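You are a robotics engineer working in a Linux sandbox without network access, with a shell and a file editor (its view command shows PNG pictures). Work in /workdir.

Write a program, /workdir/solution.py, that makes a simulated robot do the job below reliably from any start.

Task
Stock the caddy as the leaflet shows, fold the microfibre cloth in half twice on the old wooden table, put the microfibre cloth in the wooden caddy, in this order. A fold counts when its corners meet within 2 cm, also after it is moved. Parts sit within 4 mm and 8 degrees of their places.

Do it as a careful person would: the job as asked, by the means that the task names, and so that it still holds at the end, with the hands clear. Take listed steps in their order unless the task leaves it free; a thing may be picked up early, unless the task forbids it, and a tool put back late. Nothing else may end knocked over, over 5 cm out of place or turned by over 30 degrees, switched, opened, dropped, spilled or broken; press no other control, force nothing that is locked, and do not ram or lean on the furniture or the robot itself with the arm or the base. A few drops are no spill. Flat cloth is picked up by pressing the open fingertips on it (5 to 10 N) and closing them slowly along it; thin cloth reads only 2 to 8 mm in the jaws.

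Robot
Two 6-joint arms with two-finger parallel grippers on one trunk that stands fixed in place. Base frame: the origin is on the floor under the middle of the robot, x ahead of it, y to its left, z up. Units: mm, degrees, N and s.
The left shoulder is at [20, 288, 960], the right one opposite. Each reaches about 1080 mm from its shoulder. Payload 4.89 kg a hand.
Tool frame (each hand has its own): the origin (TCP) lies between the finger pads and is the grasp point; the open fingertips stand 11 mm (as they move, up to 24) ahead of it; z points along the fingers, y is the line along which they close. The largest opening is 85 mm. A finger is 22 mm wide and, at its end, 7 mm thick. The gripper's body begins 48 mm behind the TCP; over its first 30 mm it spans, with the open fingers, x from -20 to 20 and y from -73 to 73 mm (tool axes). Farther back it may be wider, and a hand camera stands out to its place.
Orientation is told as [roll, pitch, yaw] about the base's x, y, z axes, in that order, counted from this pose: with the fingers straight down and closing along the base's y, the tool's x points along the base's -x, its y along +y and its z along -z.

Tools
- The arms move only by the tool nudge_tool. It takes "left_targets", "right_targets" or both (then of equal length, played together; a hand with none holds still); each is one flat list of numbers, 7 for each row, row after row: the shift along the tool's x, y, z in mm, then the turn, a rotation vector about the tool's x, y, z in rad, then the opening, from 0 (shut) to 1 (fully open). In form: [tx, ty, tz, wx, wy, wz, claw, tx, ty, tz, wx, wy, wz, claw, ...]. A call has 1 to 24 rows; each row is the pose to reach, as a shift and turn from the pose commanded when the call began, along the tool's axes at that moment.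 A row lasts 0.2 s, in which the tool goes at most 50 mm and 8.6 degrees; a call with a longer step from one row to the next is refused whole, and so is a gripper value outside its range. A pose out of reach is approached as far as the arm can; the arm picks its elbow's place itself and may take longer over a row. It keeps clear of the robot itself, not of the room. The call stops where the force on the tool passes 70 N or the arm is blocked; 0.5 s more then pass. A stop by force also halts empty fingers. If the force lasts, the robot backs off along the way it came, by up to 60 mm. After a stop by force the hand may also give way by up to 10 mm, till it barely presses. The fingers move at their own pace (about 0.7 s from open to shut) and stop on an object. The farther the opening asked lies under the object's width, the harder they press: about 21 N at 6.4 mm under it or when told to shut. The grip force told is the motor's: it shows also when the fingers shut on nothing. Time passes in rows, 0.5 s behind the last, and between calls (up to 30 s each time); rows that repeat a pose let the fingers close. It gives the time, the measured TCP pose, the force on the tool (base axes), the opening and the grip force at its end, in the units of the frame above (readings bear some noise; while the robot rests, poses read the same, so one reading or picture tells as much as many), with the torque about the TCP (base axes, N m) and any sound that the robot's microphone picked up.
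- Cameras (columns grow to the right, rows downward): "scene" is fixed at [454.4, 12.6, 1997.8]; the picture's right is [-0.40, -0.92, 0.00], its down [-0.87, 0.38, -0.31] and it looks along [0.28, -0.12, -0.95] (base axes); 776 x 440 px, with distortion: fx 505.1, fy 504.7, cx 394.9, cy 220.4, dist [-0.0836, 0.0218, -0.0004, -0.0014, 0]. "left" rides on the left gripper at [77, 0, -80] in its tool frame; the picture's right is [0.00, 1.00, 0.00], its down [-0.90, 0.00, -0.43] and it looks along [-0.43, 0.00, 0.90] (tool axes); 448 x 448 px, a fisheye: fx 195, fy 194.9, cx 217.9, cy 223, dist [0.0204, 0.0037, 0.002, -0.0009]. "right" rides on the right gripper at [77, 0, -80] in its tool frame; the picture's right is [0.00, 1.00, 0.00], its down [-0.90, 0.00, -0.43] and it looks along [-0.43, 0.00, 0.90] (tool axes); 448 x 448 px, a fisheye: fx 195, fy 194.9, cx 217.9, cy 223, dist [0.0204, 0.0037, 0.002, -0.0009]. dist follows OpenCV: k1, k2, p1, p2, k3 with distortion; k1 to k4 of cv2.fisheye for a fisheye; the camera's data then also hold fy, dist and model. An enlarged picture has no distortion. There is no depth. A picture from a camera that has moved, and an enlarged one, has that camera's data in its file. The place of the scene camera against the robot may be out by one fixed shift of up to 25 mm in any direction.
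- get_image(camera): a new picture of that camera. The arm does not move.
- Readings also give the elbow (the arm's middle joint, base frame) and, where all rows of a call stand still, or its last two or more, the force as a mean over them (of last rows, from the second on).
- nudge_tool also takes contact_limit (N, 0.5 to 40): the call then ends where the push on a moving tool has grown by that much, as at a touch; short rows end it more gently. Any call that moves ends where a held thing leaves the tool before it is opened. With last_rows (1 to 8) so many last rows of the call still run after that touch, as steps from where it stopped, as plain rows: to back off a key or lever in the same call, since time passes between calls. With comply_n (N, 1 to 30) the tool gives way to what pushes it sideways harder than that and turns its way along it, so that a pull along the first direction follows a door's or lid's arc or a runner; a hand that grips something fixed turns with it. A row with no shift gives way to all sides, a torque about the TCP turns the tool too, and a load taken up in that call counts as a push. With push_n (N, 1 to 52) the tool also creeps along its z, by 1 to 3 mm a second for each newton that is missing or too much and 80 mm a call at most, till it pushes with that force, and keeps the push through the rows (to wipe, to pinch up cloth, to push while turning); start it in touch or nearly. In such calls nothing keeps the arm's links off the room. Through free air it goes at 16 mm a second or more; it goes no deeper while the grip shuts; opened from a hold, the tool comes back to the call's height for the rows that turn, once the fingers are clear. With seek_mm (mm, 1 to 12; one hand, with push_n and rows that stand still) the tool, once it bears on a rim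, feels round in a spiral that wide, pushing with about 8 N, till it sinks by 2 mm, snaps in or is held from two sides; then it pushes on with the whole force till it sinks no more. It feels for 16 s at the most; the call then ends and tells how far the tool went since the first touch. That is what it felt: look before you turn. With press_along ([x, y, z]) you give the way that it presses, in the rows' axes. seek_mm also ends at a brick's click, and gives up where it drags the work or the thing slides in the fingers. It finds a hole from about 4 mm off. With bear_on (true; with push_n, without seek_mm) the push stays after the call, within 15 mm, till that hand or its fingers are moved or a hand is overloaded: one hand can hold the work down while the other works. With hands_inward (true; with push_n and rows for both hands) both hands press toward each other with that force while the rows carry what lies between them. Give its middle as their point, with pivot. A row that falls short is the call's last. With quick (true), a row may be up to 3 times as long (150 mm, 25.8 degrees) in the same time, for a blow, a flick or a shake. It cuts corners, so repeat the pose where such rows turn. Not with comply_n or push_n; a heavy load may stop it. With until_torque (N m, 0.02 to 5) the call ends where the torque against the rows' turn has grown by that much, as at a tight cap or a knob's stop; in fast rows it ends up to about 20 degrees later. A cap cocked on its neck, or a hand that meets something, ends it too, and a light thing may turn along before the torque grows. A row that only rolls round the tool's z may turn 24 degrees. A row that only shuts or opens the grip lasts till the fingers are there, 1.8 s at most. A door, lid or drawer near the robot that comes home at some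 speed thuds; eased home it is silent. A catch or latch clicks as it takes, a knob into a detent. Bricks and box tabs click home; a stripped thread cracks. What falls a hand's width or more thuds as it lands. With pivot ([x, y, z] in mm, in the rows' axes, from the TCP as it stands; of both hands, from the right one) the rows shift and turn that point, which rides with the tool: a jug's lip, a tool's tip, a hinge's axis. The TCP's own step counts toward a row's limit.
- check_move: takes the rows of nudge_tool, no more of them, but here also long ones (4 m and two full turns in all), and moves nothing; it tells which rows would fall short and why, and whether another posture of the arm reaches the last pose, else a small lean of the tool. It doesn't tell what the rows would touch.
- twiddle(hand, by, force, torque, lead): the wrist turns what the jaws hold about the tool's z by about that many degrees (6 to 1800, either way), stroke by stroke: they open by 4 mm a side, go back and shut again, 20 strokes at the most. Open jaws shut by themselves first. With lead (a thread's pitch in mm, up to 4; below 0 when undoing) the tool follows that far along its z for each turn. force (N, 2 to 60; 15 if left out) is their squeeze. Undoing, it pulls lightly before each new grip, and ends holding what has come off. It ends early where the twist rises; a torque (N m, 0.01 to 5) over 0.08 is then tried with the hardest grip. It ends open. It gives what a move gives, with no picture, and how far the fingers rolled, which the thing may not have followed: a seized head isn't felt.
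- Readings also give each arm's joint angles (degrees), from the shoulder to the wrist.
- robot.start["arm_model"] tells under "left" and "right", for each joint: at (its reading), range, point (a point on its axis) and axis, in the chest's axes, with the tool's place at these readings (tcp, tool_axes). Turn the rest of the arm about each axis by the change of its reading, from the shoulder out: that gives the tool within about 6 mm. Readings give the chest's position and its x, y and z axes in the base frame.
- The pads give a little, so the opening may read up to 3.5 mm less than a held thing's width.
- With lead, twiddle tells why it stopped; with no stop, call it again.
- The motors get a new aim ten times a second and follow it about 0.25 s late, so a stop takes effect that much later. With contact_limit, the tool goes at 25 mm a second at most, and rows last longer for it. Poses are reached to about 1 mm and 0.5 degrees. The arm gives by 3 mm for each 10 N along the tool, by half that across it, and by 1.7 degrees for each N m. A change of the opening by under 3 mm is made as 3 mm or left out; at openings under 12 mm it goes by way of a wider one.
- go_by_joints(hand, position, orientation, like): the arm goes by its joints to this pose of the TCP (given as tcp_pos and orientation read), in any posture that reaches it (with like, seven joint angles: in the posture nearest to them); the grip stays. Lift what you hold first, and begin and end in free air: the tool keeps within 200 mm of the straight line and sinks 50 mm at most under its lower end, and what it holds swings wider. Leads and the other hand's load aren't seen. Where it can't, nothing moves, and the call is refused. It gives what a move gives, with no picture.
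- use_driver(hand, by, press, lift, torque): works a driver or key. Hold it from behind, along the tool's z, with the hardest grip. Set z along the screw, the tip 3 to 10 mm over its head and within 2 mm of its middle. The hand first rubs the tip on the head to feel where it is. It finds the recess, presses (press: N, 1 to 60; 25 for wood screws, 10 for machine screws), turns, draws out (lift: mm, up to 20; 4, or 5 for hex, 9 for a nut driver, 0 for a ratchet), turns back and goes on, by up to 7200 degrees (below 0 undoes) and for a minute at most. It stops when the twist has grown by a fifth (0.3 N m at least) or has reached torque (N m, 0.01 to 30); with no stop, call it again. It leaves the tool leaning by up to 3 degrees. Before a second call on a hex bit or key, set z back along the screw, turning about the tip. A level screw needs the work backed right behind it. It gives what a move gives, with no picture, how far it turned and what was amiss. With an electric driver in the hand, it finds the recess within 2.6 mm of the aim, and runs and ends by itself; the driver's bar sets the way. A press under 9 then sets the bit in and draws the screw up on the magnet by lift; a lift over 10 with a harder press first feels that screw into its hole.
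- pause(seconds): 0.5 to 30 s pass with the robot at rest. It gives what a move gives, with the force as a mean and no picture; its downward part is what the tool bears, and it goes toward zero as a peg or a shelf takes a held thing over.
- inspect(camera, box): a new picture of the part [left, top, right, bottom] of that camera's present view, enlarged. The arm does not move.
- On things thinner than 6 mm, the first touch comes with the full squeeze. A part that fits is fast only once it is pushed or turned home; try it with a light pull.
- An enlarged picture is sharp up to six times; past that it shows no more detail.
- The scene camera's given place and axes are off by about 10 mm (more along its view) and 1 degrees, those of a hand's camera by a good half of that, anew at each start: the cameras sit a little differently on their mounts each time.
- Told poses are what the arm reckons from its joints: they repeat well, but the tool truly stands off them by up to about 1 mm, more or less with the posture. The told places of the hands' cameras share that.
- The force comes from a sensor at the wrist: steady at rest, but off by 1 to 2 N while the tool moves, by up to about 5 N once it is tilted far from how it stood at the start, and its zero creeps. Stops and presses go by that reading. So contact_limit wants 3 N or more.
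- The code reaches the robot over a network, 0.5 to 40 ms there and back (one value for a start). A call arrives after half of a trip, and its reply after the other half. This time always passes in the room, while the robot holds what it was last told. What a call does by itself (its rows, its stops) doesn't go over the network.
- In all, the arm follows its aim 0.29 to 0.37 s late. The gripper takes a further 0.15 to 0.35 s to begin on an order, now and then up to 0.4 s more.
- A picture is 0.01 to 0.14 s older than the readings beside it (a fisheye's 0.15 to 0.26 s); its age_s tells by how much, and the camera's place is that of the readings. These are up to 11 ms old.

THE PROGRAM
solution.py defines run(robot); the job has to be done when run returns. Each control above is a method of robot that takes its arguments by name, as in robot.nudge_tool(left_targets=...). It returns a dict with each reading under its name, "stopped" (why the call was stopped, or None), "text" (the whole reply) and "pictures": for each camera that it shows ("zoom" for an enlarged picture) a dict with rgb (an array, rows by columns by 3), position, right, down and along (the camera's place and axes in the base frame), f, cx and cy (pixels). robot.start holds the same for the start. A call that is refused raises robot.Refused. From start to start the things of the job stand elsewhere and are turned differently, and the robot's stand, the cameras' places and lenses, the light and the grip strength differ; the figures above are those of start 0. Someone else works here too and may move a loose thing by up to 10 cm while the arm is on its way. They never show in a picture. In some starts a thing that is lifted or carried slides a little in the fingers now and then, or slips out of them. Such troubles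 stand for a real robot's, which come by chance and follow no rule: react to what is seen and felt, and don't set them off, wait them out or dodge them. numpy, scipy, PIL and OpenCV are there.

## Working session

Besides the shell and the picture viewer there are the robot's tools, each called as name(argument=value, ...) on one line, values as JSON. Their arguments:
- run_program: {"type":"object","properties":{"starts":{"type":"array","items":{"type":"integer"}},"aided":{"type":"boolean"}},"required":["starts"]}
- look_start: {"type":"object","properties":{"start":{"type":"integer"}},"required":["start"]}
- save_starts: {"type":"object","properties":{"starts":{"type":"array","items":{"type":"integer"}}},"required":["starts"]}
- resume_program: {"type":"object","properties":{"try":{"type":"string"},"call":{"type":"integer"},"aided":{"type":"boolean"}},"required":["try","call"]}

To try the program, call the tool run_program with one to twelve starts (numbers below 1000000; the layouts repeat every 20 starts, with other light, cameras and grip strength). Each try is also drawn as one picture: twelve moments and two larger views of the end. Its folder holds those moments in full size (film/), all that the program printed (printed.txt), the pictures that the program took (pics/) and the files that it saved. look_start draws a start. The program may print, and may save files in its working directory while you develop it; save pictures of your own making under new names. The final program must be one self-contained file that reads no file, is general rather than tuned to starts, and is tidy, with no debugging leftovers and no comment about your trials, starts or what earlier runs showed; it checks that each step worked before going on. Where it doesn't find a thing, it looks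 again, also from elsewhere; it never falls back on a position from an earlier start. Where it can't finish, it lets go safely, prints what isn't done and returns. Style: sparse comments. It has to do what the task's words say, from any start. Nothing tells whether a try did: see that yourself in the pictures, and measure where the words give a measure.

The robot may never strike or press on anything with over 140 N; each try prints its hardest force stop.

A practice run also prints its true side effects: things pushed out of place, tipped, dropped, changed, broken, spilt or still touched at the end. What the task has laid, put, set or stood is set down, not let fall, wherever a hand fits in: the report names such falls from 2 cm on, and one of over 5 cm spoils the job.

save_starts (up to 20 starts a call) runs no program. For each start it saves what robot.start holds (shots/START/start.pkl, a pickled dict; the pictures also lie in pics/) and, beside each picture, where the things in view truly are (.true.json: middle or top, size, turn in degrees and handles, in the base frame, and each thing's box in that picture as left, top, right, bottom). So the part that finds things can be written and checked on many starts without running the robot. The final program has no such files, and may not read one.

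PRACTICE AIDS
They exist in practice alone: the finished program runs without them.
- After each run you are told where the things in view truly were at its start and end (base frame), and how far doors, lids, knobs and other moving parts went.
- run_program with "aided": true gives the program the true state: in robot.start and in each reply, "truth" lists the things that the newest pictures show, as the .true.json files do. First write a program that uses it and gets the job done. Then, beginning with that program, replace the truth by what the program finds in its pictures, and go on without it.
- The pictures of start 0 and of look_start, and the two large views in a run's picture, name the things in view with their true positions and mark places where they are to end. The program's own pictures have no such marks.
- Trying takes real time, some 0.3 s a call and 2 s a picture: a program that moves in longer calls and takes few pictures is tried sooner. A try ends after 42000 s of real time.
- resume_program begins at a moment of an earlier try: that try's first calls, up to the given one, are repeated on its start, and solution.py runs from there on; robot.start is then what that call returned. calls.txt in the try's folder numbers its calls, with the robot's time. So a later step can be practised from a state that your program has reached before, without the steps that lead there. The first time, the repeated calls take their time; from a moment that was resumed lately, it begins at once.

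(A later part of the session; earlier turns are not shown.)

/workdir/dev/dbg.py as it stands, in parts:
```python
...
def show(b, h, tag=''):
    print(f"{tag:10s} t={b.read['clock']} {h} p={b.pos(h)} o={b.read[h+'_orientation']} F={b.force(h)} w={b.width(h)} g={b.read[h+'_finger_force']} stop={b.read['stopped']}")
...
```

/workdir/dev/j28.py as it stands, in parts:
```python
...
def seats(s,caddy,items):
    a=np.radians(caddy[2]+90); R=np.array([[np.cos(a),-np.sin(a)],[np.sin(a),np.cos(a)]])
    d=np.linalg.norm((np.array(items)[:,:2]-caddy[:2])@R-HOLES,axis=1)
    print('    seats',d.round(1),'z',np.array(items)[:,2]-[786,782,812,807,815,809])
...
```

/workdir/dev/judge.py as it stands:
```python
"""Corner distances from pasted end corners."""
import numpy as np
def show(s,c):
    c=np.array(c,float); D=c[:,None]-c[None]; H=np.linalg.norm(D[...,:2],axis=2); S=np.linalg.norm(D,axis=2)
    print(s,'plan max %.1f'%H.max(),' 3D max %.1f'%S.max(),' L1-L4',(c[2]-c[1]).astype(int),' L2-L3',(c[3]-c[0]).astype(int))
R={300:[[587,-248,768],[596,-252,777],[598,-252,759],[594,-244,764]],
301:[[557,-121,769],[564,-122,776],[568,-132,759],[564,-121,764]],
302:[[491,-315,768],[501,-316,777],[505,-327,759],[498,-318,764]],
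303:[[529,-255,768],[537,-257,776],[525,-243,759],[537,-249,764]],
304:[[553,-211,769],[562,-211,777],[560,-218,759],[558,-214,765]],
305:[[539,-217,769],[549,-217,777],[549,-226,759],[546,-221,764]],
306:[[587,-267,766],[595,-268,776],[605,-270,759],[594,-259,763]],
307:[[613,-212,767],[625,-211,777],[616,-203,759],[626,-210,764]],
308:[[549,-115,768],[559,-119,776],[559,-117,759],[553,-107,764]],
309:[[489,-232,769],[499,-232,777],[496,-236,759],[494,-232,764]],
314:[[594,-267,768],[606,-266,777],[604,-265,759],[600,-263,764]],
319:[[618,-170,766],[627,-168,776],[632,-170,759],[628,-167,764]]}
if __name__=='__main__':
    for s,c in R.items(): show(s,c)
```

run_program(starts=[740,741,742,743,744,745,746,747,748,749,750,751])

```text
start 740: the program ran to its end; ended at 463 s after 214 calls; force stops 0; side effects: none; picture: runs/081_start740/film.png
truly, at the start (base frame, mm): wooden caddy middle [730.0, -178.0, 765.0], turned -90.0 degrees; orange screw jar middle [574.0, -337.0, 780.0], turned 13.0 degrees; green grease tub middle [591.0, -418.0, 776.0], turned -176.0 degrees; blue cleaner can middle [662.0, -322.0, 806.0], turned -71.0 degrees; yellow oil bottle middle [955.0, -360.0, 801.0], turned -166.0 degrees; small black torch middle [817.0, -436.0, 809.0], turned 41.0 degrees; red round brush middle [727.0, -393.0, 803.0], turned -77.0 degrees; microfibre cloth middle [700.0, 125.0, 753.0], its own corners [[553.0, 310.0, 754.0], [519.0, -11.0, 753.0], [839.0, -53.0, 754.0], [874.0, 269.0, 753.0]], 100% lying open; old wooden table top [890.0, 150.0, 750.0], turned -90.0 degrees; wooden caddy top [676.0, -178.0, 756.0], turned -90.0 degrees
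truly, at the end (base frame, mm): wooden caddy middle [730.0, -177.0, 765.0], turned -90.0 degrees; orange screw jar middle [850.0, -235.0, 786.0], turned 12.0 degrees; green grease tub middle [852.0, -119.0, 782.0], turned -176.0 degrees; blue cleaner can middle [805.0, -177.0, 812.0], turned -71.0 degrees; yellow oil bottle middle [798.0, -253.0, 807.0], turned -106.0 degrees; small black torch middle [868.0, -177.0, 815.0], turned 40.0 degrees; red round brush middle [799.0, -101.0, 809.0], turned -148.0 degrees; microfibre cloth middle [676.0, -170.0, 768.0], its own corners [[589.0, -249.0, 766.0], [599.0, -253.0, 776.0], [606.0, -253.0, 759.0], [596.0, -240.0, 762.0]], 27% lying open; old wooden table top [890.0, 150.0, 750.0], turned -90.0 degrees; wooden caddy top [676.0, -177.0, 756.0], turned -90.0 degrees; vice jaw middle [490.0, 630.0, 820.0], slid to 0.0 (shut 0.0, open 80.0); vice screw bar middle [415.0, 630.0, 796.0], turned to 0.0 degrees (shut 0.0, open 200.0)
truly, parts that move: vice jaw slides from 0 (shut) to 80 (open) mm: 0 at the start, 0 to 0 on the way, 0 at the end; vice screw bar turns from 0 (shut) to 200 (open) degrees: 0 at the start, 0 to 0 on the way, 0 at the end
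Done: the caddy is stocked, and the cloth lies in it, folded twice.

start 741: the program ran to its end; ended at 419 s after 202 calls; force stops 0; side effects: none; picture: runs/081_start741/film.png
truly, at the start (base frame, mm): wooden caddy middle [698.0, -45.0, 765.0], turned -90.0 degrees; orange screw jar middle [534.0, -260.0, 780.0], turned -48.0 degrees; green grease tub middle [734.0, -195.0, 776.0], turned 138.0 degrees; blue cleaner can middle [920.0, -193.0, 806.0], turned 117.0 degrees; yellow oil bottle middle [842.0, -247.0, 801.0], turned -49.0 degrees; small black torch middle [916.0, -115.0, 809.0], turned 91.0 degrees; red round brush middle [605.0, -225.0, 803.0], turned -70.0 degrees; microfibre cloth middle [760.0, 253.0, 753.0], its own corners [[575.0, 400.0, 754.0], [613.0, 79.0, 753.0], [934.0, 111.0, 754.0], [896.0, 432.0, 753.0]], 100% lying open; old wooden table top [890.0, 300.0, 750.0], turned -90.0 degrees; wooden caddy top [643.0, -45.0, 756.0], turned -90.0 degrees
truly, at the end (base frame, mm): wooden caddy middle [698.0, -45.0, 765.0], turned -90.0 degrees; orange screw jar middle [818.0, -103.0, 786.0], turned -48.0 degrees; green grease tub middle [819.0, 12.0, 782.0], turned 138.0 degrees; blue cleaner can middle [774.0, -46.0, 812.0], turned 132.0 degrees; yellow oil bottle middle [766.0, -121.0, 807.0], turned -86.0 degrees; small black torch middle [835.0, -44.0, 815.0], turned 83.0 degrees; red round brush middle [767.0, 30.0, 809.0], turned -138.0 degrees; microfibre cloth middle [647.0, -42.0, 768.0], its own corners [[561.0, -122.0, 768.0], [573.0, -120.0, 777.0], [572.0, -118.0, 759.0], [569.0, -120.0, 764.0]], 27% lying open; old wooden table top [890.0, 300.0, 750.0], turned -90.0 degrees; wooden caddy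 top [643.0, -45.0, 756.0], turned -90.0 degrees; vice jaw middle [490.0, 780.0, 820.0], slid to 0.0 (shut 0.0, open 80.0); vice screw bar middle [415.0, 780.0, 796.0], turned to 0.0 degrees (shut 0.0, open 200.0)
truly, parts that move: vice jaw slides from 0 (shut) to 80 (open) mm: 0 at the start, 0 to 0 on the way, 0 at the end; vice screw bar turns from 0 (shut) to 200 (open) degrees: 0 at the start, 0 to 0 on the way, 0 at the end
Done: the caddy is stocked, and the cloth lies in it, folded twice.

start 742: the program ran to its end; ended at 475 s after 213 calls; force stops 0; side effects: none; picture: runs/081_start742/film.png
truly, at the start (base frame, mm): wooden caddy middle [631.0, -246.0, 765.0], turned -91.0 degrees; orange screw jar middle [488.0, -463.0, 780.0], turned 3.0 degrees; green grease tub middle [612.0, -403.0, 776.0], turned -89.0 degrees; blue cleaner can middle [855.0, -442.0, 806.0], turned 109.0 degrees; yellow oil bottle middle [487.0, -387.0, 801.0], turned 18.0 degrees; small black torch middle [702.0, -410.0, 809.0], turned 39.0 degrees; red round brush middle [553.0, -384.0, 803.0], turned -89.0 degrees; microfibre cloth middle [661.0, 97.0, 753.0], its own corners [[479.0, 249.0, 754.0], [510.0, -73.0, 753.0], [832.0, -49.0, 754.0], [801.0, 273.0, 753.0]], 100% lying open; old wooden table top [840.0, 100.0, 750.0], turned -90.0 degrees; wooden caddy top [576.0, -245.0, 756.0], turned -91.0 degrees
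truly, at the end (base frame, mm): wooden caddy middle [630.0, -246.0, 765.0], turned -91.0 degrees; orange screw jar middle [750.0, -306.0, 786.0], turned -4.0 degrees; green grease tub middle [752.0, -191.0, 782.0], turned -89.0 degrees; blue cleaner can middle [706.0, -248.0, 812.0], turned 109.0 degrees; yellow oil bottle middle [697.0, -324.0, 807.0], turned -87.0 degrees; small black torch middle [768.0, -248.0, 815.0], turned 39.0 degrees; red round brush middle [701.0, -172.0, 809.0], turned -178.0 degrees; microfibre cloth middle [578.0, -237.0, 768.0], its own corners [[492.0, -315.0, 768.0], [505.0, -318.0, 777.0], [500.0, -313.0, 759.0], [495.0, -309.0, 764.0]], 27% lying open; old wooden table top [840.0, 100.0, 750.0], turned -90.0 degrees; wooden caddy top [576.0, -245.0, 756.0], turned -91.0 degrees; vice jaw middle [440.0, 580.0, 820.0], slid to 0.0 (shut 0.0, open 80.0); vice screw bar middle [365.0, 580.0, 796.0], turned to 0.0 degrees (shut 0.0, open 200.0); leaflet middle [1005.0, -156.0, 883.0], turned -101.0 degrees
truly, parts that move: vice jaw slides from 0 (shut) to 80 (open) mm: 0 at the start, 0 to 0 on the way, 0 at the end; vice screw bar turns from 0 (shut) to 200 (open) degrees: 0 at the start, 0 to 0 on the way, 0 at the end
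Done: the caddy is stocked, and the cloth lies in it, folded twice.

start 743: the program ran to its end; ended at 441 s after 211 calls; force stops 0; side effects: none; picture: runs/081_start743/film.png
truly, at the start (base frame, mm): wooden caddy middle [668.0, -184.0, 765.0], turned -92.0 degrees; orange screw jar middle [842.0, -378.0, 780.0], turned -126.0 degrees; green grease tub middle [531.0, -407.0, 776.0], turned -71.0 degrees; blue cleaner can middle [654.0, -363.0, 806.0], turned -85.0 degrees; yellow oil bottle middle [725.0, -339.0, 801.0], turned 103.0 degrees; small black torch middle [462.0, -405.0, 809.0], turned -10.0 degrees; red round brush middle [686.0, -415.0, 803.0], turned -128.0 degrees; microfibre cloth middle [697.0, 112.0, 753.0], its own corners [[503.0, 248.0, 754.0], [561.0, -70.0, 753.0], [879.0, -19.0, 754.0], [822.0, 299.0, 753.0]], 100% lying open; old wooden table top [840.0, 150.0, 750.0], turned -90.0 degrees; wooden caddy top [614.0, -181.0, 756.0], turned -92.0 degrees
truly, at the end (base frame, mm): wooden caddy middle [668.0, -184.0, 765.0], turned -92.0 degrees; orange screw jar middle [786.0, -247.0, 786.0], turned -126.0 degrees; green grease tub middle [793.0, -131.0, 782.0], turned -72.0 degrees; blue cleaner can middle [744.0, -187.0, 812.0], turned -85.0 degrees; yellow oil bottle middle [735.0, -263.0, 807.0], turned 21.0 degrees; small black torch middle [806.0, -189.0, 815.0], turned -10.0 degrees; red round brush middle [739.0, -111.0, 809.0], turned 149.0 degrees; microfibre cloth middle [615.0, -178.0, 768.0], its own corners [[527.0, -256.0, 766.0], [538.0, -256.0, 776.0], [543.0, -258.0, 759.0], [536.0, -254.0, 763.0]], 27% lying open; old wooden table top [840.0, 150.0, 750.0], turned -90.0 degrees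; wooden caddy top [614.0, -181.0, 756.0], turned -92.0 degrees; vice jaw middle [440.0, 630.0, 820.0], slid to 0.0 (shut 0.0, open 80.0); vice screw bar middle [365.0, 630.0, 796.0], turned to 0.0 degrees (shut 0.0, open 200.0); leaflet middle [1000.0, 0.0, 883.0], turned -100.0 degrees; tumbler middle [750.0, 500.0, 796.0], turned -90.0 degrees
truly, parts that move: vice jaw slides from 0 (shut) to 80 (open) mm: 0 at the start, 0 to 0 on the way, 0 at the end; vice screw bar turns from 0 (shut) to 200 (open) degrees: 0 at the start, 0 to 0 on the way, 0 at the end
Done: the caddy is stocked, and the cloth lies in it, folded twice.

start 744: the program ran to its end; ended at 457 s after 208 calls; force stops 0; side effects: none; picture: runs/081_start744/film.png
truly, at the start (base frame, mm): wooden caddy middle [690.0, -135.0, 765.0], turned -87.0 degrees; orange screw jar middle [495.0, -327.0, 780.0], turned 145.0 degrees; green grease tub middle [587.0, -296.0, 776.0], turned -70.0 degrees; blue cleaner can middle [974.0, -211.0, 806.0], turned -67.0 degrees; yellow oil bottle middle [783.0, -374.0, 801.0], turned -39.0 degrees; small black torch middle [867.0, -293.0, 809.0], turned 1.0 degrees; red round brush middle [705.0, -288.0, 803.0], turned -92.0 degrees; microfibre cloth middle [668.0, 205.0, 753.0], its own corners [[465.0, 327.0, 754.0], [546.0, 14.0, 753.0], [860.0, 87.0, 754.0], [779.0, 401.0, 753.0]], 100% lying open; old wooden table top [840.0, 200.0, 750.0], turned -90.0 degrees; wooden caddy top [636.0, -138.0, 756.0], turned -87.0 degrees
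truly, at the end (base frame, mm): wooden caddy middle [690.0, -135.0, 765.0], turned -87.0 degrees; orange screw jar middle [813.0, -187.0, 786.0], turned 145.0 degrees; green grease tub middle [809.0, -72.0, 782.0], turned -71.0 degrees; blue cleaner can middle [767.0, -131.0, 812.0], turned -59.0 degrees; yellow oil bottle middle [763.0, -208.0, 807.0], turned -76.0 degrees; small black torch middle [827.0, -127.0, 815.0], turned 1.0 degrees; red round brush middle [755.0, -56.0, 809.0], turned -166.0 degrees; microfibre cloth middle [636.0, -135.0, 768.0], its own corners [[554.0, -219.0, 767.0], [569.0, -221.0, 776.0], [570.0, -219.0, 759.0], [566.0, -220.0, 764.0]], 27% lying open; old wooden table top [840.0, 200.0, 750.0], turned -90.0 degrees; wooden caddy top [636.0, -138.0, 756.0], turned -87.0 degrees; vice jaw middle [440.0, 680.0, 820.0], slid to 0.0 (shut 0.0, open 80.0); vice screw bar middle [365.0, 680.0, 796.0], turned to 0.0 degrees (shut 0.0, open 200.0); tumbler middle [750.0, 550.0, 796.0], turned -90.0 degrees
truly, parts that move: vice jaw slides from 0 (shut) to 80 (open) mm: 0 at the start, 0 to 0 on the way, 0 at the end; vice screw bar turns from 0 (shut) to 200 (open) degrees: 0 at the start, 0 to 0 on the way, 0 at the end
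Done: the caddy is stocked, and the cloth lies in it, folded twice.

start 745: the program ran to its end; ended at 476 s after 211 calls; force stops 0; side effects: none; picture: runs/081_start745/film.png
truly, at the start (base frame, mm): wooden caddy middle [678.0, -143.0, 765.0], turned -90.0 degrees; orange screw jar middle [522.0, -328.0, 780.0], turned 2.0 degrees; green grease tub middle [644.0, -310.0, 776.0], turned -93.0 degrees; blue cleaner can middle [912.0, -333.0, 806.0], turned 153.0 degrees; yellow oil bottle middle [834.0, -379.0, 801.0], turned -28.0 degrees; small black torch middle [756.0, -325.0, 809.0], turned -168.0 degrees; red round brush middle [729.0, -375.0, 803.0], turned -81.0 degrees; microfibre cloth middle [680.0, 223.0, 753.0], its own corners [[509.0, 386.0, 754.0], [518.0, 63.0, 753.0], [841.0, 66.0, 754.0], [832.0, 389.0, 753.0]], 100% lying open; old wooden table top [840.0, 200.0, 750.0], turned -90.0 degrees; wooden caddy top [624.0, -143.0, 756.0], turned -90.0 degrees
truly, at the end (base frame, mm): wooden caddy middle [679.0, -143.0, 765.0], turned -90.0 degrees; orange screw jar middle [800.0, -201.0, 786.0], turned 3.0 degrees; green grease tub middle [801.0, -86.0, 782.0], turned -92.0 degrees; blue cleaner can middle [755.0, -143.0, 812.0], turned 153.0 degrees; yellow oil bottle middle [747.0, -218.0, 807.0], turned 85.0 degrees; small black torch middle [816.0, -141.0, 815.0], turned -168.0 degrees; red round brush middle [747.0, -66.0, 809.0], turned -157.0 degrees; microfibre cloth middle [623.0, -137.0, 768.0], its own corners [[541.0, -214.0, 769.0], [553.0, -220.0, 777.0], [550.0, -220.0, 759.0], [547.0, -215.0, 764.0]], 27% lying open; old wooden table top [840.0, 200.0, 750.0], turned -90.0 degrees; wooden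 caddy top [624.0, -143.0, 756.0], turned -90.0 degrees; vice jaw middle [440.0, 680.0, 820.0], slid to 0.0 (shut 0.0, open 80.0); vice screw bar middle [365.0, 680.0, 796.0], turned to 0.0 degrees (shut 0.0, open 200.0); tumbler middle [750.0, 550.0, 796.0], turned -90.0 degrees
truly, parts that move: vice jaw slides from 0 (shut) to 80 (open) mm: 0 at the start, 0 to 0 on the way, 0 at the end; vice screw bar turns from 0 (shut) to 200 (open) degrees: 0 at the start, 0 to 0 on the way, 0 at the end
Done: the caddy is stocked, and the cloth lies in it, folded twice.

start 746: the program ran to its end; ended at 452 s after 218 calls; force stops 0; side effects: none; picture: runs/081_start746/film.png
truly, at the start (base frame, mm): wooden caddy middle [722.0, -184.0, 765.0], turned -87.0 degrees; orange screw jar middle [534.0, -348.0, 780.0], turned 60.0 degrees; green grease tub middle [743.0, -342.0, 776.0], turned -72.0 degrees; blue cleaner can middle [561.0, -428.0, 806.0], turned -101.0 degrees; yellow oil bottle middle [938.0, -328.0, 801.0], turned 58.0 degrees; small black torch middle [796.0, -415.0, 809.0], turned -5.0 degrees; red round brush middle [677.0, -394.0, 803.0], turned -95.0 degrees; microfibre cloth middle [721.0, 116.0, 753.0], its own corners [[570.0, 298.0, 754.0], [543.0, -24.0, 753.0], [863.0, -59.0, 754.0], [892.0, 264.0, 753.0]], 100% lying open; old wooden table top [890.0, 150.0, 750.0], turned -90.0 degrees; wooden caddy top [668.0, -186.0, 756.0], turned -87.0 degrees
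truly, at the end (base frame, mm): wooden caddy middle [722.0, -184.0, 765.0], turned -87.0 degrees; orange screw jar middle [845.0, -236.0, 786.0], turned 59.0 degrees; green grease tub middle [842.0, -119.0, 782.0], turned -72.0 degrees; blue cleaner can middle [798.0, -180.0, 812.0], turned -100.0 degrees; yellow oil bottle middle [796.0, -256.0, 807.0], turned 103.0 degrees; small black torch middle [860.0, -176.0, 815.0], turned -5.0 degrees; red round brush middle [788.0, -104.0, 809.0], turned -170.0 degrees; microfibre cloth middle [669.0, -178.0, 768.0], its own corners [[584.0, -258.0, 768.0], [595.0, -261.0, 777.0], [597.0, -261.0, 759.0], [590.0, -253.0, 764.0]], 27% lying open; old wooden table top [890.0, 150.0, 750.0], turned -90.0 degrees; wooden caddy top [668.0, -186.0, 756.0], turned -87.0 degrees; vice jaw middle [490.0, 630.0, 820.0], slid to 0.0 (shut 0.0, open 80.0); vice screw bar middle [415.0, 630.0, 796.0], turned to 0.0 degrees (shut 0.0, open 200.0); leaflet middle [1054.0, -37.0, 883.0], turned -92.0 degrees
truly, parts that move: vice jaw slides from 0 (shut) to 80 (open) mm: 0 at the start, 0 to 0 on the way, 0 at the end; vice screw bar turns from 0 (shut) to 200 (open) degrees: 0 at the start, 0 to 0 on the way, 0 at the end
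Done: the caddy is stocked, and the cloth lies in it, folded twice.

start 747: the program ran to its end; ended at 466 s after 206 calls; force stops 0; side effects: none; picture: runs/081_start747/film.png
truly, at the start (base frame, mm): wooden caddy middle [748.0, -131.0, 765.0], turned -89.0 degrees; orange screw jar middle [688.0, -296.0, 780.0], turned 10.0 degrees; green grease tub middle [828.0, -351.0, 776.0], turned 2.0 degrees; blue cleaner can middle [762.0, -304.0, 806.0], turned -98.0 degrees; yellow oil bottle middle [910.0, -368.0, 801.0], turned -10.0 degrees; small black torch middle [855.0, -276.0, 809.0], turned -133.0 degrees; red round brush middle [769.0, -367.0, 803.0], turned -93.0 degrees; microfibre cloth middle [753.0, 187.0, 753.0], its own corners [[569.0, 336.0, 754.0], [604.0, 15.0, 753.0], [926.0, 43.0, 754.0], [891.0, 365.0, 753.0]], 100% lying open; old wooden table top [940.0, 200.0, 750.0], turned -90.0 degrees; wooden caddy top [694.0, -132.0, 756.0], turned -89.0 degrees
truly, at the end (base frame, mm): wooden caddy middle [748.0, -131.0, 765.0], turned -89.0 degrees; orange screw jar middle [869.0, -185.0, 786.0], turned 26.0 degrees; green grease tub middle [869.0, -71.0, 782.0], turned 24.0 degrees; blue cleaner can middle [824.0, -130.0, 812.0], turned -83.0 degrees; yellow oil bottle middle [819.0, -205.0, 807.0], turned -17.0 degrees; small black torch middle [886.0, -126.0, 815.0], turned -170.0 degrees; red round brush middle [815.0, -53.0, 809.0], turned -109.0 degrees; microfibre cloth middle [696.0, -126.0, 768.0], its own corners [[612.0, -203.0, 768.0], [623.0, -207.0, 777.0], [624.0, -211.0, 759.0], [618.0, -203.0, 764.0]], 27% lying open; old wooden table top [940.0, 200.0, 750.0], turned -90.0 degrees; wooden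 caddy top [694.0, -132.0, 756.0], turned -89.0 degrees; vice jaw middle [540.0, 680.0, 820.0], slid to 0.0 (shut 0.0, open 80.0); vice screw bar middle [465.0, 680.0, 796.0], turned to 0.0 degrees (shut 0.0, open 200.0); leaflet middle [1087.0, -85.0, 883.0], turned -97.0 degrees
truly, parts that move: vice jaw slides from 0 (shut) to 80 (open) mm: 0 at the start, 0 to 0 on the way, 0 at the end; vice screw bar turns from 0 (shut) to 200 (open) degrees: 0 at the start, 0 to 0 on the way, 0 at the end
Done: the caddy is stocked, and the cloth lies in it, folded twice.

start 748: the program ran to its end; ended at 430 s after 202 calls; force stops 0; side effects: none; picture: runs/081_start748/film.png
truly, at the start (base frame, mm): wooden caddy middle [687.0, -43.0, 765.0], turned -90.0 degrees; orange screw jar middle [584.0, -208.0, 780.0], turned 5.0 degrees; green grease tub middle [775.0, -261.0, 776.0], turned -66.0 degrees; blue cleaner can middle [899.0, -132.0, 806.0], turned -12.0 degrees; yellow oil bottle middle [995.0, -226.0, 801.0], turned -85.0 degrees; small black torch middle [900.0, -206.0, 809.0], turned -12.0 degrees; red round brush middle [700.0, -234.0, 803.0], turned -113.0 degrees; microfibre cloth middle [721.0, 296.0, 753.0], its own corners [[572.0, 480.0, 754.0], [540.0, 158.0, 753.0], [860.0, 119.0, 754.0], [893.0, 441.0, 753.0]], 100% lying open; old wooden table top [890.0, 300.0, 750.0], turned -90.0 degrees; wooden caddy top [633.0, -42.0, 756.0], turned -90.0 degrees; tumbler middle [800.0, 650.0, 796.0], turned -90.0 degrees
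truly, at the end (base frame, mm): wooden caddy middle [687.0, -43.0, 765.0], turned -90.0 degrees; orange screw jar middle [807.0, -102.0, 786.0], turned 5.0 degrees; green grease tub middle [810.0, 14.0, 782.0], turned -65.0 degrees; blue cleaner can middle [764.0, -42.0, 812.0], turned -12.0 degrees; yellow oil bottle middle [756.0, -120.0, 807.0], turned -123.0 degrees; small black torch middle [825.0, -43.0, 815.0], turned -12.0 degrees; red round brush middle [757.0, 32.0, 809.0], turned -173.0 degrees; microfibre cloth middle [638.0, -39.0, 768.0], its own corners [[548.0, -117.0, 766.0], [561.0, -115.0, 776.0], [563.0, -113.0, 759.0], [558.0, -113.0, 764.0]], 27% lying open; old wooden table top [890.0, 300.0, 750.0], turned -90.0 degrees; wooden caddy top [633.0, -42.0, 756.0], turned -90.0 degrees; vice jaw middle [490.0, 780.0, 820.0], slid to 0.0 (shut 0.0, open 80.0); vice screw bar middle [415.0, 780.0, 796.0], turned to 0.0 degrees (shut 0.0, open 200.0)
truly, parts that move: vice jaw slides from 0 (shut) to 80 (open) mm: 0 at the start, 0 to 0 on the way, 0 at the end; vice screw bar turns from 0 (shut) to 200 (open) degrees: 0 at the start, 0 to 0 on the way, 0 at the end
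Done: the caddy is stocked, and the cloth lies in it, folded twice.

start 749: the program ran to its end; ended at 448 s after 208 calls; force stops 0; side effects: none; picture: runs/081_start749/film.png
truly, at the start (base frame, mm): wooden caddy middle [632.0, -157.0, 765.0], turned -90.0 degrees; orange screw jar middle [569.0, -312.0, 780.0], turned -98.0 degrees; green grease tub middle [712.0, -386.0, 776.0], turned 70.0 degrees; blue cleaner can middle [868.0, -179.0, 806.0], turned 130.0 degrees; yellow oil bottle middle [847.0, -265.0, 801.0], turned -93.0 degrees; small black torch middle [488.0, -312.0, 809.0], turned 94.0 degrees; red round brush middle [657.0, -316.0, 803.0], turned -118.0 degrees; microfibre cloth middle [659.0, 183.0, 753.0], its own corners [[518.0, 373.0, 754.0], [473.0, 52.0, 753.0], [792.0, 1.0, 754.0], [837.0, 322.0, 753.0]], 100% lying open; old wooden table top [840.0, 200.0, 750.0], turned -90.0 degrees; wooden caddy top [578.0, -157.0, 756.0], turned -90.0 degrees
truly, at the end (base frame, mm): wooden caddy middle [632.0, -157.0, 765.0], turned -90.0 degrees; orange screw jar middle [752.0, -215.0, 786.0], turned -98.0 degrees; green grease tub middle [754.0, -100.0, 782.0], turned 70.0 degrees; blue cleaner can middle [708.0, -158.0, 812.0], turned 131.0 degrees; yellow oil bottle middle [701.0, -233.0, 807.0], turned -131.0 degrees; small black torch middle [770.0, -158.0, 815.0], turned 94.0 degrees; red round brush middle [701.0, -82.0, 809.0], turned 159.0 degrees; microfibre cloth middle [582.0, -154.0, 768.0], its own corners [[496.0, -234.0, 767.0], [510.0, -235.0, 776.0], [512.0, -234.0, 759.0], [504.0, -232.0, 763.0]], 27% lying open; old wooden table top [840.0, 200.0, 750.0], turned -90.0 degrees; wooden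 caddy top [578.0, -157.0, 756.0], turned -90.0 degrees; vice jaw middle [440.0, 680.0, 820.0], slid to 0.0 (shut 0.0, open 80.0); tumbler middle [750.0, 550.0, 796.0], turned -90.0 degrees
truly, parts that move: vice jaw slides from 0 (shut) to 80 (open) mm: 0 at the start, 0 to 0 on the way, 0 at the end; vice screw bar turns from 0 (shut) to 200 (open) degrees: 0 at the start, 0 to 0 on the way, 0 at the end
Done: the caddy is stocked, and the cloth lies in it, folded twice.

start 750: the program ran to its end; ended at 445 s after 206 calls; force stops 0; side effects: none; picture: runs/081_start750/film.png
truly, at the start (base frame, mm): wooden caddy middle [647.0, -142.0, 765.0], turned -94.0 degrees; orange screw jar middle [500.0, -357.0, 780.0], turned 4.0 degrees; green grease tub middle [593.0, -309.0, 776.0], turned -87.0 degrees; blue cleaner can middle [942.0, -284.0, 806.0], turned -117.0 degrees; yellow oil bottle middle [750.0, -327.0, 801.0], turned -107.0 degrees; small black torch middle [821.0, -343.0, 809.0], turned 50.0 degrees; red round brush middle [695.0, -335.0, 803.0], turned -109.0 degrees; microfibre cloth middle [701.0, 159.0, 753.0], its own corners [[510.0, 299.0, 754.0], [561.0, -20.0, 753.0], [880.0, 24.0, 754.0], [831.0, 343.0, 753.0]], 100% lying open; old wooden table top [840.0, 200.0, 750.0], turned -90.0 degrees; wooden caddy top [593.0, -138.0, 756.0], turned -94.0 degrees
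truly, at the end (base frame, mm): wooden caddy middle [647.0, -142.0, 765.0], turned -94.0 degrees; orange screw jar middle [764.0, -206.0, 786.0], turned -1.0 degrees; green grease tub middle [772.0, -91.0, 782.0], turned -87.0 degrees; blue cleaner can middle [724.0, -146.0, 812.0], turned -117.0 degrees; yellow oil bottle middle [711.0, -221.0, 807.0], turned -69.0 degrees; small black torch middle [784.0, -150.0, 815.0], turned 50.0 degrees; red round brush middle [722.0, -69.0, 809.0], turned 176.0 degrees; microfibre cloth middle [595.0, -129.0, 768.0], its own corners [[503.0, -198.0, 768.0], [513.0, -204.0, 777.0], [516.0, -208.0, 759.0], [510.0, -197.0, 764.0]], 27% lying open; old wooden table top [840.0, 200.0, 750.0], turned -90.0 degrees; wooden caddy top [593.0, -138.0, 756.0], turned -94.0 degrees; vice jaw middle [440.0, 680.0, 820.0], slid to 0.0 (shut 0.0, open 80.0); vice screw bar middle [365.0, 680.0, 796.0], turned to 0.0 degrees (shut 0.0, open 200.0); tumbler middle [750.0, 550.0, 796.0], turned -90.0 degrees
truly, parts that move: vice jaw slides from 0 (shut) to 80 (open) mm: 0 at the start, 0 to 0 on the way, 0 at the end; vice screw bar turns from 0 (shut) to 200 (open) degrees: 0 at the start, 0 to 0 on the way, 0 at the end
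Done: the caddy is stocked, and the cloth lies in it, folded twice.

start 751: the program ran to its end; ended at 466 s after 213 calls; force stops 0; side effects: none; picture: runs/081_start751/film.png
truly, at the start (base frame, mm): wooden caddy middle [634.0, -137.0, 765.0], turned -91.0 degrees; orange screw jar middle [497.0, -357.0, 780.0], turned -84.0 degrees; green grease tub middle [939.0, -339.0, 776.0], turned 121.0 degrees; blue cleaner can middle [583.0, -302.0, 806.0], turned 85.0 degrees; yellow oil bottle middle [909.0, -257.0, 801.0], turned 168.0 degrees; small black torch middle [702.0, -299.0, 809.0], turned 6.0 degrees; red round brush middle [758.0, -348.0, 803.0], turned -66.0 degrees; microfibre cloth middle [666.0, 176.0, 753.0], its own corners [[497.0, 341.0, 754.0], [502.0, 18.0, 753.0], [825.0, 17.0, 754.0], [820.0, 340.0, 753.0]], 100% lying open; old wooden table top [840.0, 200.0, 750.0], turned -90.0 degrees; wooden caddy top [580.0, -136.0, 756.0], turned -91.0 degrees
truly, at the end (base frame, mm): wooden caddy middle [634.0, -137.0, 765.0], turned -91.0 degrees; orange screw jar middle [753.0, -199.0, 786.0], turned -84.0 degrees; green grease tub middle [758.0, -83.0, 782.0], turned 121.0 degrees; blue cleaner can middle [710.0, -140.0, 812.0], turned 86.0 degrees; yellow oil bottle middle [701.0, -215.0, 807.0], turned -139.0 degrees; small black torch middle [772.0, -140.0, 815.0], turned 6.0 degrees; red round brush middle [704.0, -64.0, 809.0], turned -148.0 degrees; microfibre cloth middle [597.0, -117.0, 769.0], its own corners [[511.0, -200.0, 766.0], [519.0, -197.0, 776.0], [525.0, -190.0, 759.0], [519.0, -192.0, 764.0]], 26% lying open; old wooden table top [840.0, 200.0, 750.0], turned -90.0 degrees; wooden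 caddy top [580.0, -136.0, 756.0], turned -91.0 degrees; vice jaw middle [440.0, 680.0, 820.0], slid to 0.0 (shut 0.0, open 80.0); vice screw bar middle [365.0, 680.0, 796.0], turned to 0.0 degrees (shut 0.0, open 200.0); tumbler middle [750.0, 550.0, 796.0], turned -90.0 degrees
truly, parts that move: vice jaw slides from 0 (shut) to 80 (open) mm: 0 at the start, 0 to 0 on the way, 0 at the end; vice screw bar turns from 0 (shut) to 200 (open) degrees: 0 at the start, 0 to 0 on the way, 0 at the end
Done: the caddy is stocked, and the cloth lies in it, folded twice.
```

```bash
cd /workdir; cat > dev/j81.py <<'E'
import numpy as np
exec(open('/workdir/dev/j28.py').read().split("\nR={")[0])
R={740:([730,-177,-90],[[850,-235,786],[852,-119,782],[805,-177,812],[798,-253,807],[868,-177,815],[799,-101,809]],[[589,-249,766],[599,-253,776],[606,-253,759],[596,-240,762]]),
741:([698,-45,-90],[[818,-103,786],[819,12,782],[774,-46,812],[766,-121,807],[835,-44,815],[767,30,809]],[[561,-122,768],[573,-120,777],[572,-118,759],[569,-120,764]]),
742:([630,-246,-91],[[750,-306,786],[752,-191,782],[706,-248,812],[697,-324,807],[768,-248,815],[701,-172,809]],[[492,-315,768],[505,-318,777],[500,-313,759],[495,-309,764]]),
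743:([668,-184,-92],[[786,-247,786],[793,-131,782],[744,-187,812],[735,-263,807],[806,-189,815],[739,-111,809]],[[527,-256,766],[538,-256,776],[543,-258,759],[536,-254,763]]),
744:([690,-135,-87],[[813,-187,786],[809,-72,782],[767,-131,812],[763,-208,807],[827,-127,815],[755,-56,809]],[[554,-219,767],[569,-221,776],[570,-219,759],[566,-220,764]]),
745:([679,-143,-90],[[800,-201,786],[801,-86,782],[755,-143,812],[747,-218,807],[816,-141,815],[747,-66,809]],[[541,-214,769],[553,-220,777],[550,-220,759],[547,-215,764]]),
746:([722,-184,-87],[[845,-236,786],[842,-119,782],[798,-180,812],[796,-256,807],[860,-176,815],[788,-104,809]],[[584,-258,768],[595,-261,777],[597,-261,759],[590,-253,764]]),
747:([748,-131,-89],[[869,-185,786],[869,-71,782],[824,-130,812],[819,-205,807],[886,-126,815],[815,-53,809]],[[612,-203,768],[623,-207,777],[624,-211,759],[618,-203,764]]),
748:([687,-43,-90],[[807,-102,786],[810,14,782],[764,-42,812],[756,-120,807],[825,-43,815],[757,32,809]],[[548,-117,766],[561,-115,776],[563,-113,759],[558,-113,764]]),
749:([632,-157,-90],[[752,-215,786],[754,-100,782],[708,-158,812],[701,-233,807],[770,-158,815],[701,-82,809]],[[496,-234,767],[510,-235,776],[512,-234,759],[504,-232,763]]),
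750:([647,-142,-94],[[764,-206,786],[772,-91,782],[724,-146,812],[711,-221,807],[784,-150,815],[722,-69,809]],[[503,-198,768],[513,-204,777],[516,-208,759],[510,-197,764]]),
751:([634,-137,-91],[[753,-199,786],[758,-83,782],[710,-140,812],[701,-215,807],[772,-140,815],[704,-64,809]],[[511,-200,766],[519,-197,776],[525,-190,759],[519,-192,764]])}
for s,(c,i,k) in R.items(): show(s,k); seats(s,np.array(c,float),i)
E
python dev/j81.py; sed -n 1,25p dev/j28.py | cut -c1-200; cat runs/081_start*/printed.txt | sort | uniq -c
```

```text
740 plan max 17.5  3D max 19.3  L1-L4 [  7   0 -17]  L2-L3 [ 7  9 -4]
    seats [0. 0. 1. 1. 1. 0.] z [0 0 0 0 0 0]
741 plan max 12.2  3D max 18.1  L1-L4 [ -1   2 -18]  L2-L3 [ 8  2 -4]
    seats [0.  1.4 1.  1.  1.  1. ] z [0 0 0 0 0 0]
742 plan max 13.5  3D max 19.3  L1-L4 [ -5   5 -18]  L2-L3 [ 3  6 -4]
    seats [1.  1.3 0.7 1.  0.6 1. ] z [0 0 0 0 0 0]
743 plan max 16.1  3D max 17.8  L1-L4 [  5  -2 -17]  L2-L3 [ 9  2 -3]
    seats [0.9 1.3 0.4 0.9 1.2 0.8] z [0 0 0 0 0 0]
744 plan max 16.0  3D max 17.9  L1-L4 [  1   2 -17]  L2-L3 [12 -1 -3]
    seats [0.4 1.3 1.1 0.7 0.8 0.5] z [0 0 0 0 0 0]
745 plan max 13.4  3D max 18.2  L1-L4 [ -3   0 -18]  L2-L3 [ 6 -1 -5]
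    seats [1.  1.  0.  1.4 1.4 1.4] z [0 0 0 0 0 0]
746 plan max 13.3  3D max 18.1  L1-L4 [  2   0 -18]  L2-L3 [ 6  5 -4]
    seats [0.4 1.4 0.1 1.2 0.3 1.2] z [0 0 0 0 0 0]
747 plan max 14.4  3D max 18.5  L1-L4 [  1  -4 -18]  L2-L3 [ 6  0 -4]
    seats [1.9 0.1 0.3 1.  1.6 1. ] z [0 0 0 0 0 0]
748 plan max 15.5  3D max 17.2  L1-L4 [  2   2 -17]  L2-L3 [10  4 -2]
    seats [1.  1.4 1.4 1.  1.  1.4] z [0 0 0 0 0 0]
749 plan max 16.0  3D max 17.9  L1-L4 [  2   1 -17]  L2-L3 [ 8  2 -4]
    seats [0. 1. 1. 0. 2. 1.] z [0 0 0 0 0 0]
750 plan max 16.4  3D max 18.7  L1-L4 [  3  -4 -18]  L2-L3 [ 7  1 -4]
    seats [2.6 1.8 1.8 1.7 1.  2.2] z [0 0 0 0 0 0]
751 plan max 17.2  3D max 19.3  L1-L4 [  6   7 -17]  L2-L3 [ 8  8 -2]
    seats [1.9 2.1 1.7 1.  1.6 1.8] z [0 0 0 0 0 0]
import numpy as np
exec(open('/workdir/dev/judge.py').read().split("R={")[0])
HOLES=np.array([(120,-58),(122,58),(76,0),(69,-76),(138,1),(69,76)],float)
def seats(s,caddy,items):
    a=np.radians(caddy[2]+90); R=np.array([[np.cos(a),-np.sin(a)],[np.sin(a),np.cos(a)]])
    d=np.linalg.norm((np.array(items)[:,:2]-caddy[:2])@R-HOLES,axis=1)
    print('    seats',d.round(1),'z',np.array(items)[:,2]-[786,782,812,807,815,809])
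R={320:([730,-178,-90],[[850,-238,786],[853,-122,782],[806,-179,812],[799,-255,807],[868,-179,815],[800,-102,809]],[[592,-253,766],[601,-252,776],[610,-254,759],[599,-246,762]]),
321:([698,-45,-90],[[818,-103,786],[821,12,782],[775,-45,812],[767,-121,807],[835,-45,815],[767,32,809]],[[556,-119,767],[565,-117,777],[571,-126,759],[566,-120,764]]),
322:([630,-246,-91],[[749,-308,786],[753,-192,782],[706,-248,812],[698,-324,807],[767,-248,815],[700,-172,809]],[[495,-320,769],[508,-319,777],[504,-324,759],[503,-325,765]]),
323:([668,-184,-93],[[785,-247,786],[791,-133,782],[743,-188,812],[732,-264,807],[805,-190,815],[739,-111,809]],[[523,-257,769],[535,-256,777],[530,-260,759],[530,-260,765]]),
330:([647,-142,-94],[[763,-206,786],[772,-91,782],[722,-146,812],[711,-221,807],[784,-150,815],[720,-70,809]],[[502,-206,769],[513,-210,777],[508,-213,759],[508,-209,765]]),
331:([634,-137,-92],[[753,-198,786],[757,-83,782],[709,-139,812],[700,-216,807],[771,-141,815],[704,-64,809]],[[492,-207,770],[502,-210,777],[499,-216,759],[498,-213,765]]),
332:([648,-145,-90],[[769,-203,786],[770,-86,782],[724,-144,812],[718,-221,807],[785,-144,815],[717,-68,809]],[[507,-216,768],[514,-219,776],[521,-224,759],[514,-213,764]]),
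333:([654,-130,-90],[[775,-187,786],[776,-72,782],[729,-129,812],[723,-206,807],[792,-127,815],[723,-52,809]],[[521,-204,767],[530,-207,776],[537,-210,759],[532,-203,764]]),
335:([640,-94,-90],[[761,-151,786],[762,-35,782],[717,-94,812],[709,-169,807],[778,-92,815],[708,-17,809]],[[498,-163,769],[508,-170,776],[502,-164,759],[500,-154,764]]),
336:([661,-150,-94],[[777,-216,786],[787,-101,782],[738,-156,812],[725,-232,807],[798,-159,815],[735,-80,809]],[[518,-216,769],[531,-217,777],[525,-216,759],[524,-217,765]]),
337:([696,-102,-90],[[816,-161,786],[818,-44,782],[771,-103,812],[764,-178,807],[833,-102,815],[765,-27,809]],[[556,-181,769],[567,-180,777],[564,-184,759],[561,-180,764]]),
338:([765,-141,-88],[[887,-194,786],[885,-79,782],[841,-139,812],[836,-214,807],[903,-135,815],[831,-62,809]],[[631,-218,769],[643,-223,777],[640,-221,759],[639,-216,765]])}
if __name__=='__main__':
    for s,(c,i,k) in R.items(): show(s,k); seats(s,np.array(c,float),i)
     12 Done: the caddy is stocked, and the cloth lies in it, folded twice.
```

View /workdir/runs/081_start751/film.png

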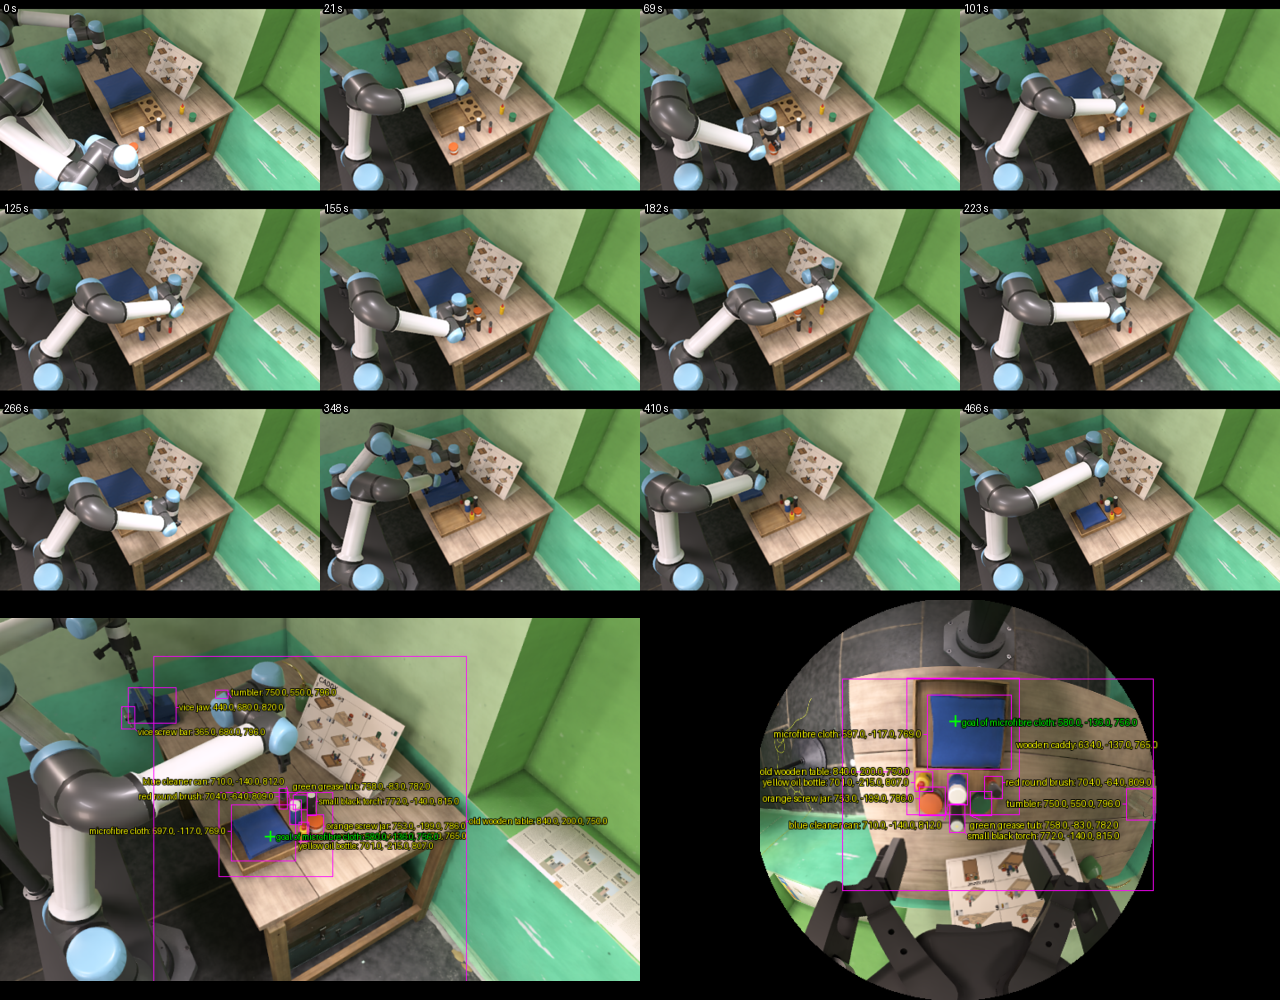

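```bash
cd /workdir && ls runs/081_start751/pics | tail -24; tail -40 runs/081_start751/calls.txt | cut -c1-160; cat dev/sh.py; grep -n "def " dev/fold.py
```

```text
179_right.json
179_right.png
193_right.json
193_right.png
198_right.json
198_right.png
204_zoom.json
204_zoom.png
217_right.json
217_right.png
222_right.json
222_right.png
229_zoom.json
229_zoom.png
231_right.json
231_right.png
235_right.json
235_right.png
237_right.json
237_right.png
240_right.json
240_right.png
247_right.json
247_right.png
174 393.0 s nudge_tool
175 394.6 s nudge_tool
176 395.9 s nudge_tool
177 397.5 s nudge_tool
178 398.8 s nudge_tool
179 400.8 s nudge_tool
180 403.4 s nudge_tool
181 405.3 s nudge_tool
182 406.7 s nudge_tool
183 409.8 s nudge_tool
184 413.6 s nudge_tool
185 413.6 s get_image
186 417.8 s nudge_tool
187 421.0 s nudge_tool
188 422.9 s nudge_tool
189 425.0 s nudge_tool
190 425.0 s get_image
191 430.4 s nudge_tool
192 434.1 s nudge_tool
193 436.6 s nudge_tool
194 438.1 s nudge_tool
195 439.1 s pause
196 439.1 s inspect
197 442.6 s nudge_tool
198 442.6 s get_image
199 444.0 s nudge_tool
200 445.1 s nudge_tool
201 446.6 s nudge_tool
202 446.6 s get_image
203 448.9 s nudge_tool
204 448.9 s get_image
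205 450.8 s nudge_tool
206 452.2 s nudge_tool
207 452.2 s get_image
208 454.9 s nudge_tool
209 456.5 s nudge_tool
210 458.0 s nudge_tool
211 462.1 s nudge_tool
212 466.2 s nudge_tool
213 466.2 s get_image
"""python dev/sh.py RUN cols width n1 n2 ... -> pics/m.png"""
import cv2,numpy as np,glob,sys
run,cols,w=sys.argv[1],int(sys.argv[2]),int(sys.argv[3]); ims=[]
for n in sys.argv[4:]:
    for f in glob.glob(f'/workdir/runs/{run}/pics/{int(n):03d}_*.png')[:1]:
        im=cv2.resize(cv2.imread(f),(w,w),interpolation=cv2.INTER_AREA); cv2.putText(im,f.split('/')[-1][:-4],(4,18),0,.6,(0,255,255),2); ims.append(im)
while len(ims)%cols: ims.append(ims[0]*0)
cv2.imwrite('/workdir/pics/m.png',np.vstack([np.hstack(ims[i:i+cols]) for i in range(0,len(ims),cols)]))
15:def hand_poses(grips, p, yaw, tilt=0):
20:def rolled(p, R, angle):
29:def ridge(cloth, stage):
48:    def __init__(self, bench):
52:    def wall(self):
56:    def lane(self, p):
60:    def find(self):
81:    def in_place(self, cloth, stage):
93:    def drag(self, cloth, stage, shift):
110:    def take(self, cloth, stage):
133:    def pinch(self, stage):
146:    def check_hold(self):
150:    def carry(self, path, step, roll=0):
163:    def evening_roll(self, y):
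173:    def let_go(self):
180:    def set_down(self):
192:    def fold_once(self, p, yaw):
199:    def fold_again(self, p, yaw):
209:    def caddy_stays(self, caddy):
214:    def stow(self, p, yaw):
232:    def bring_to(self, folds):
```

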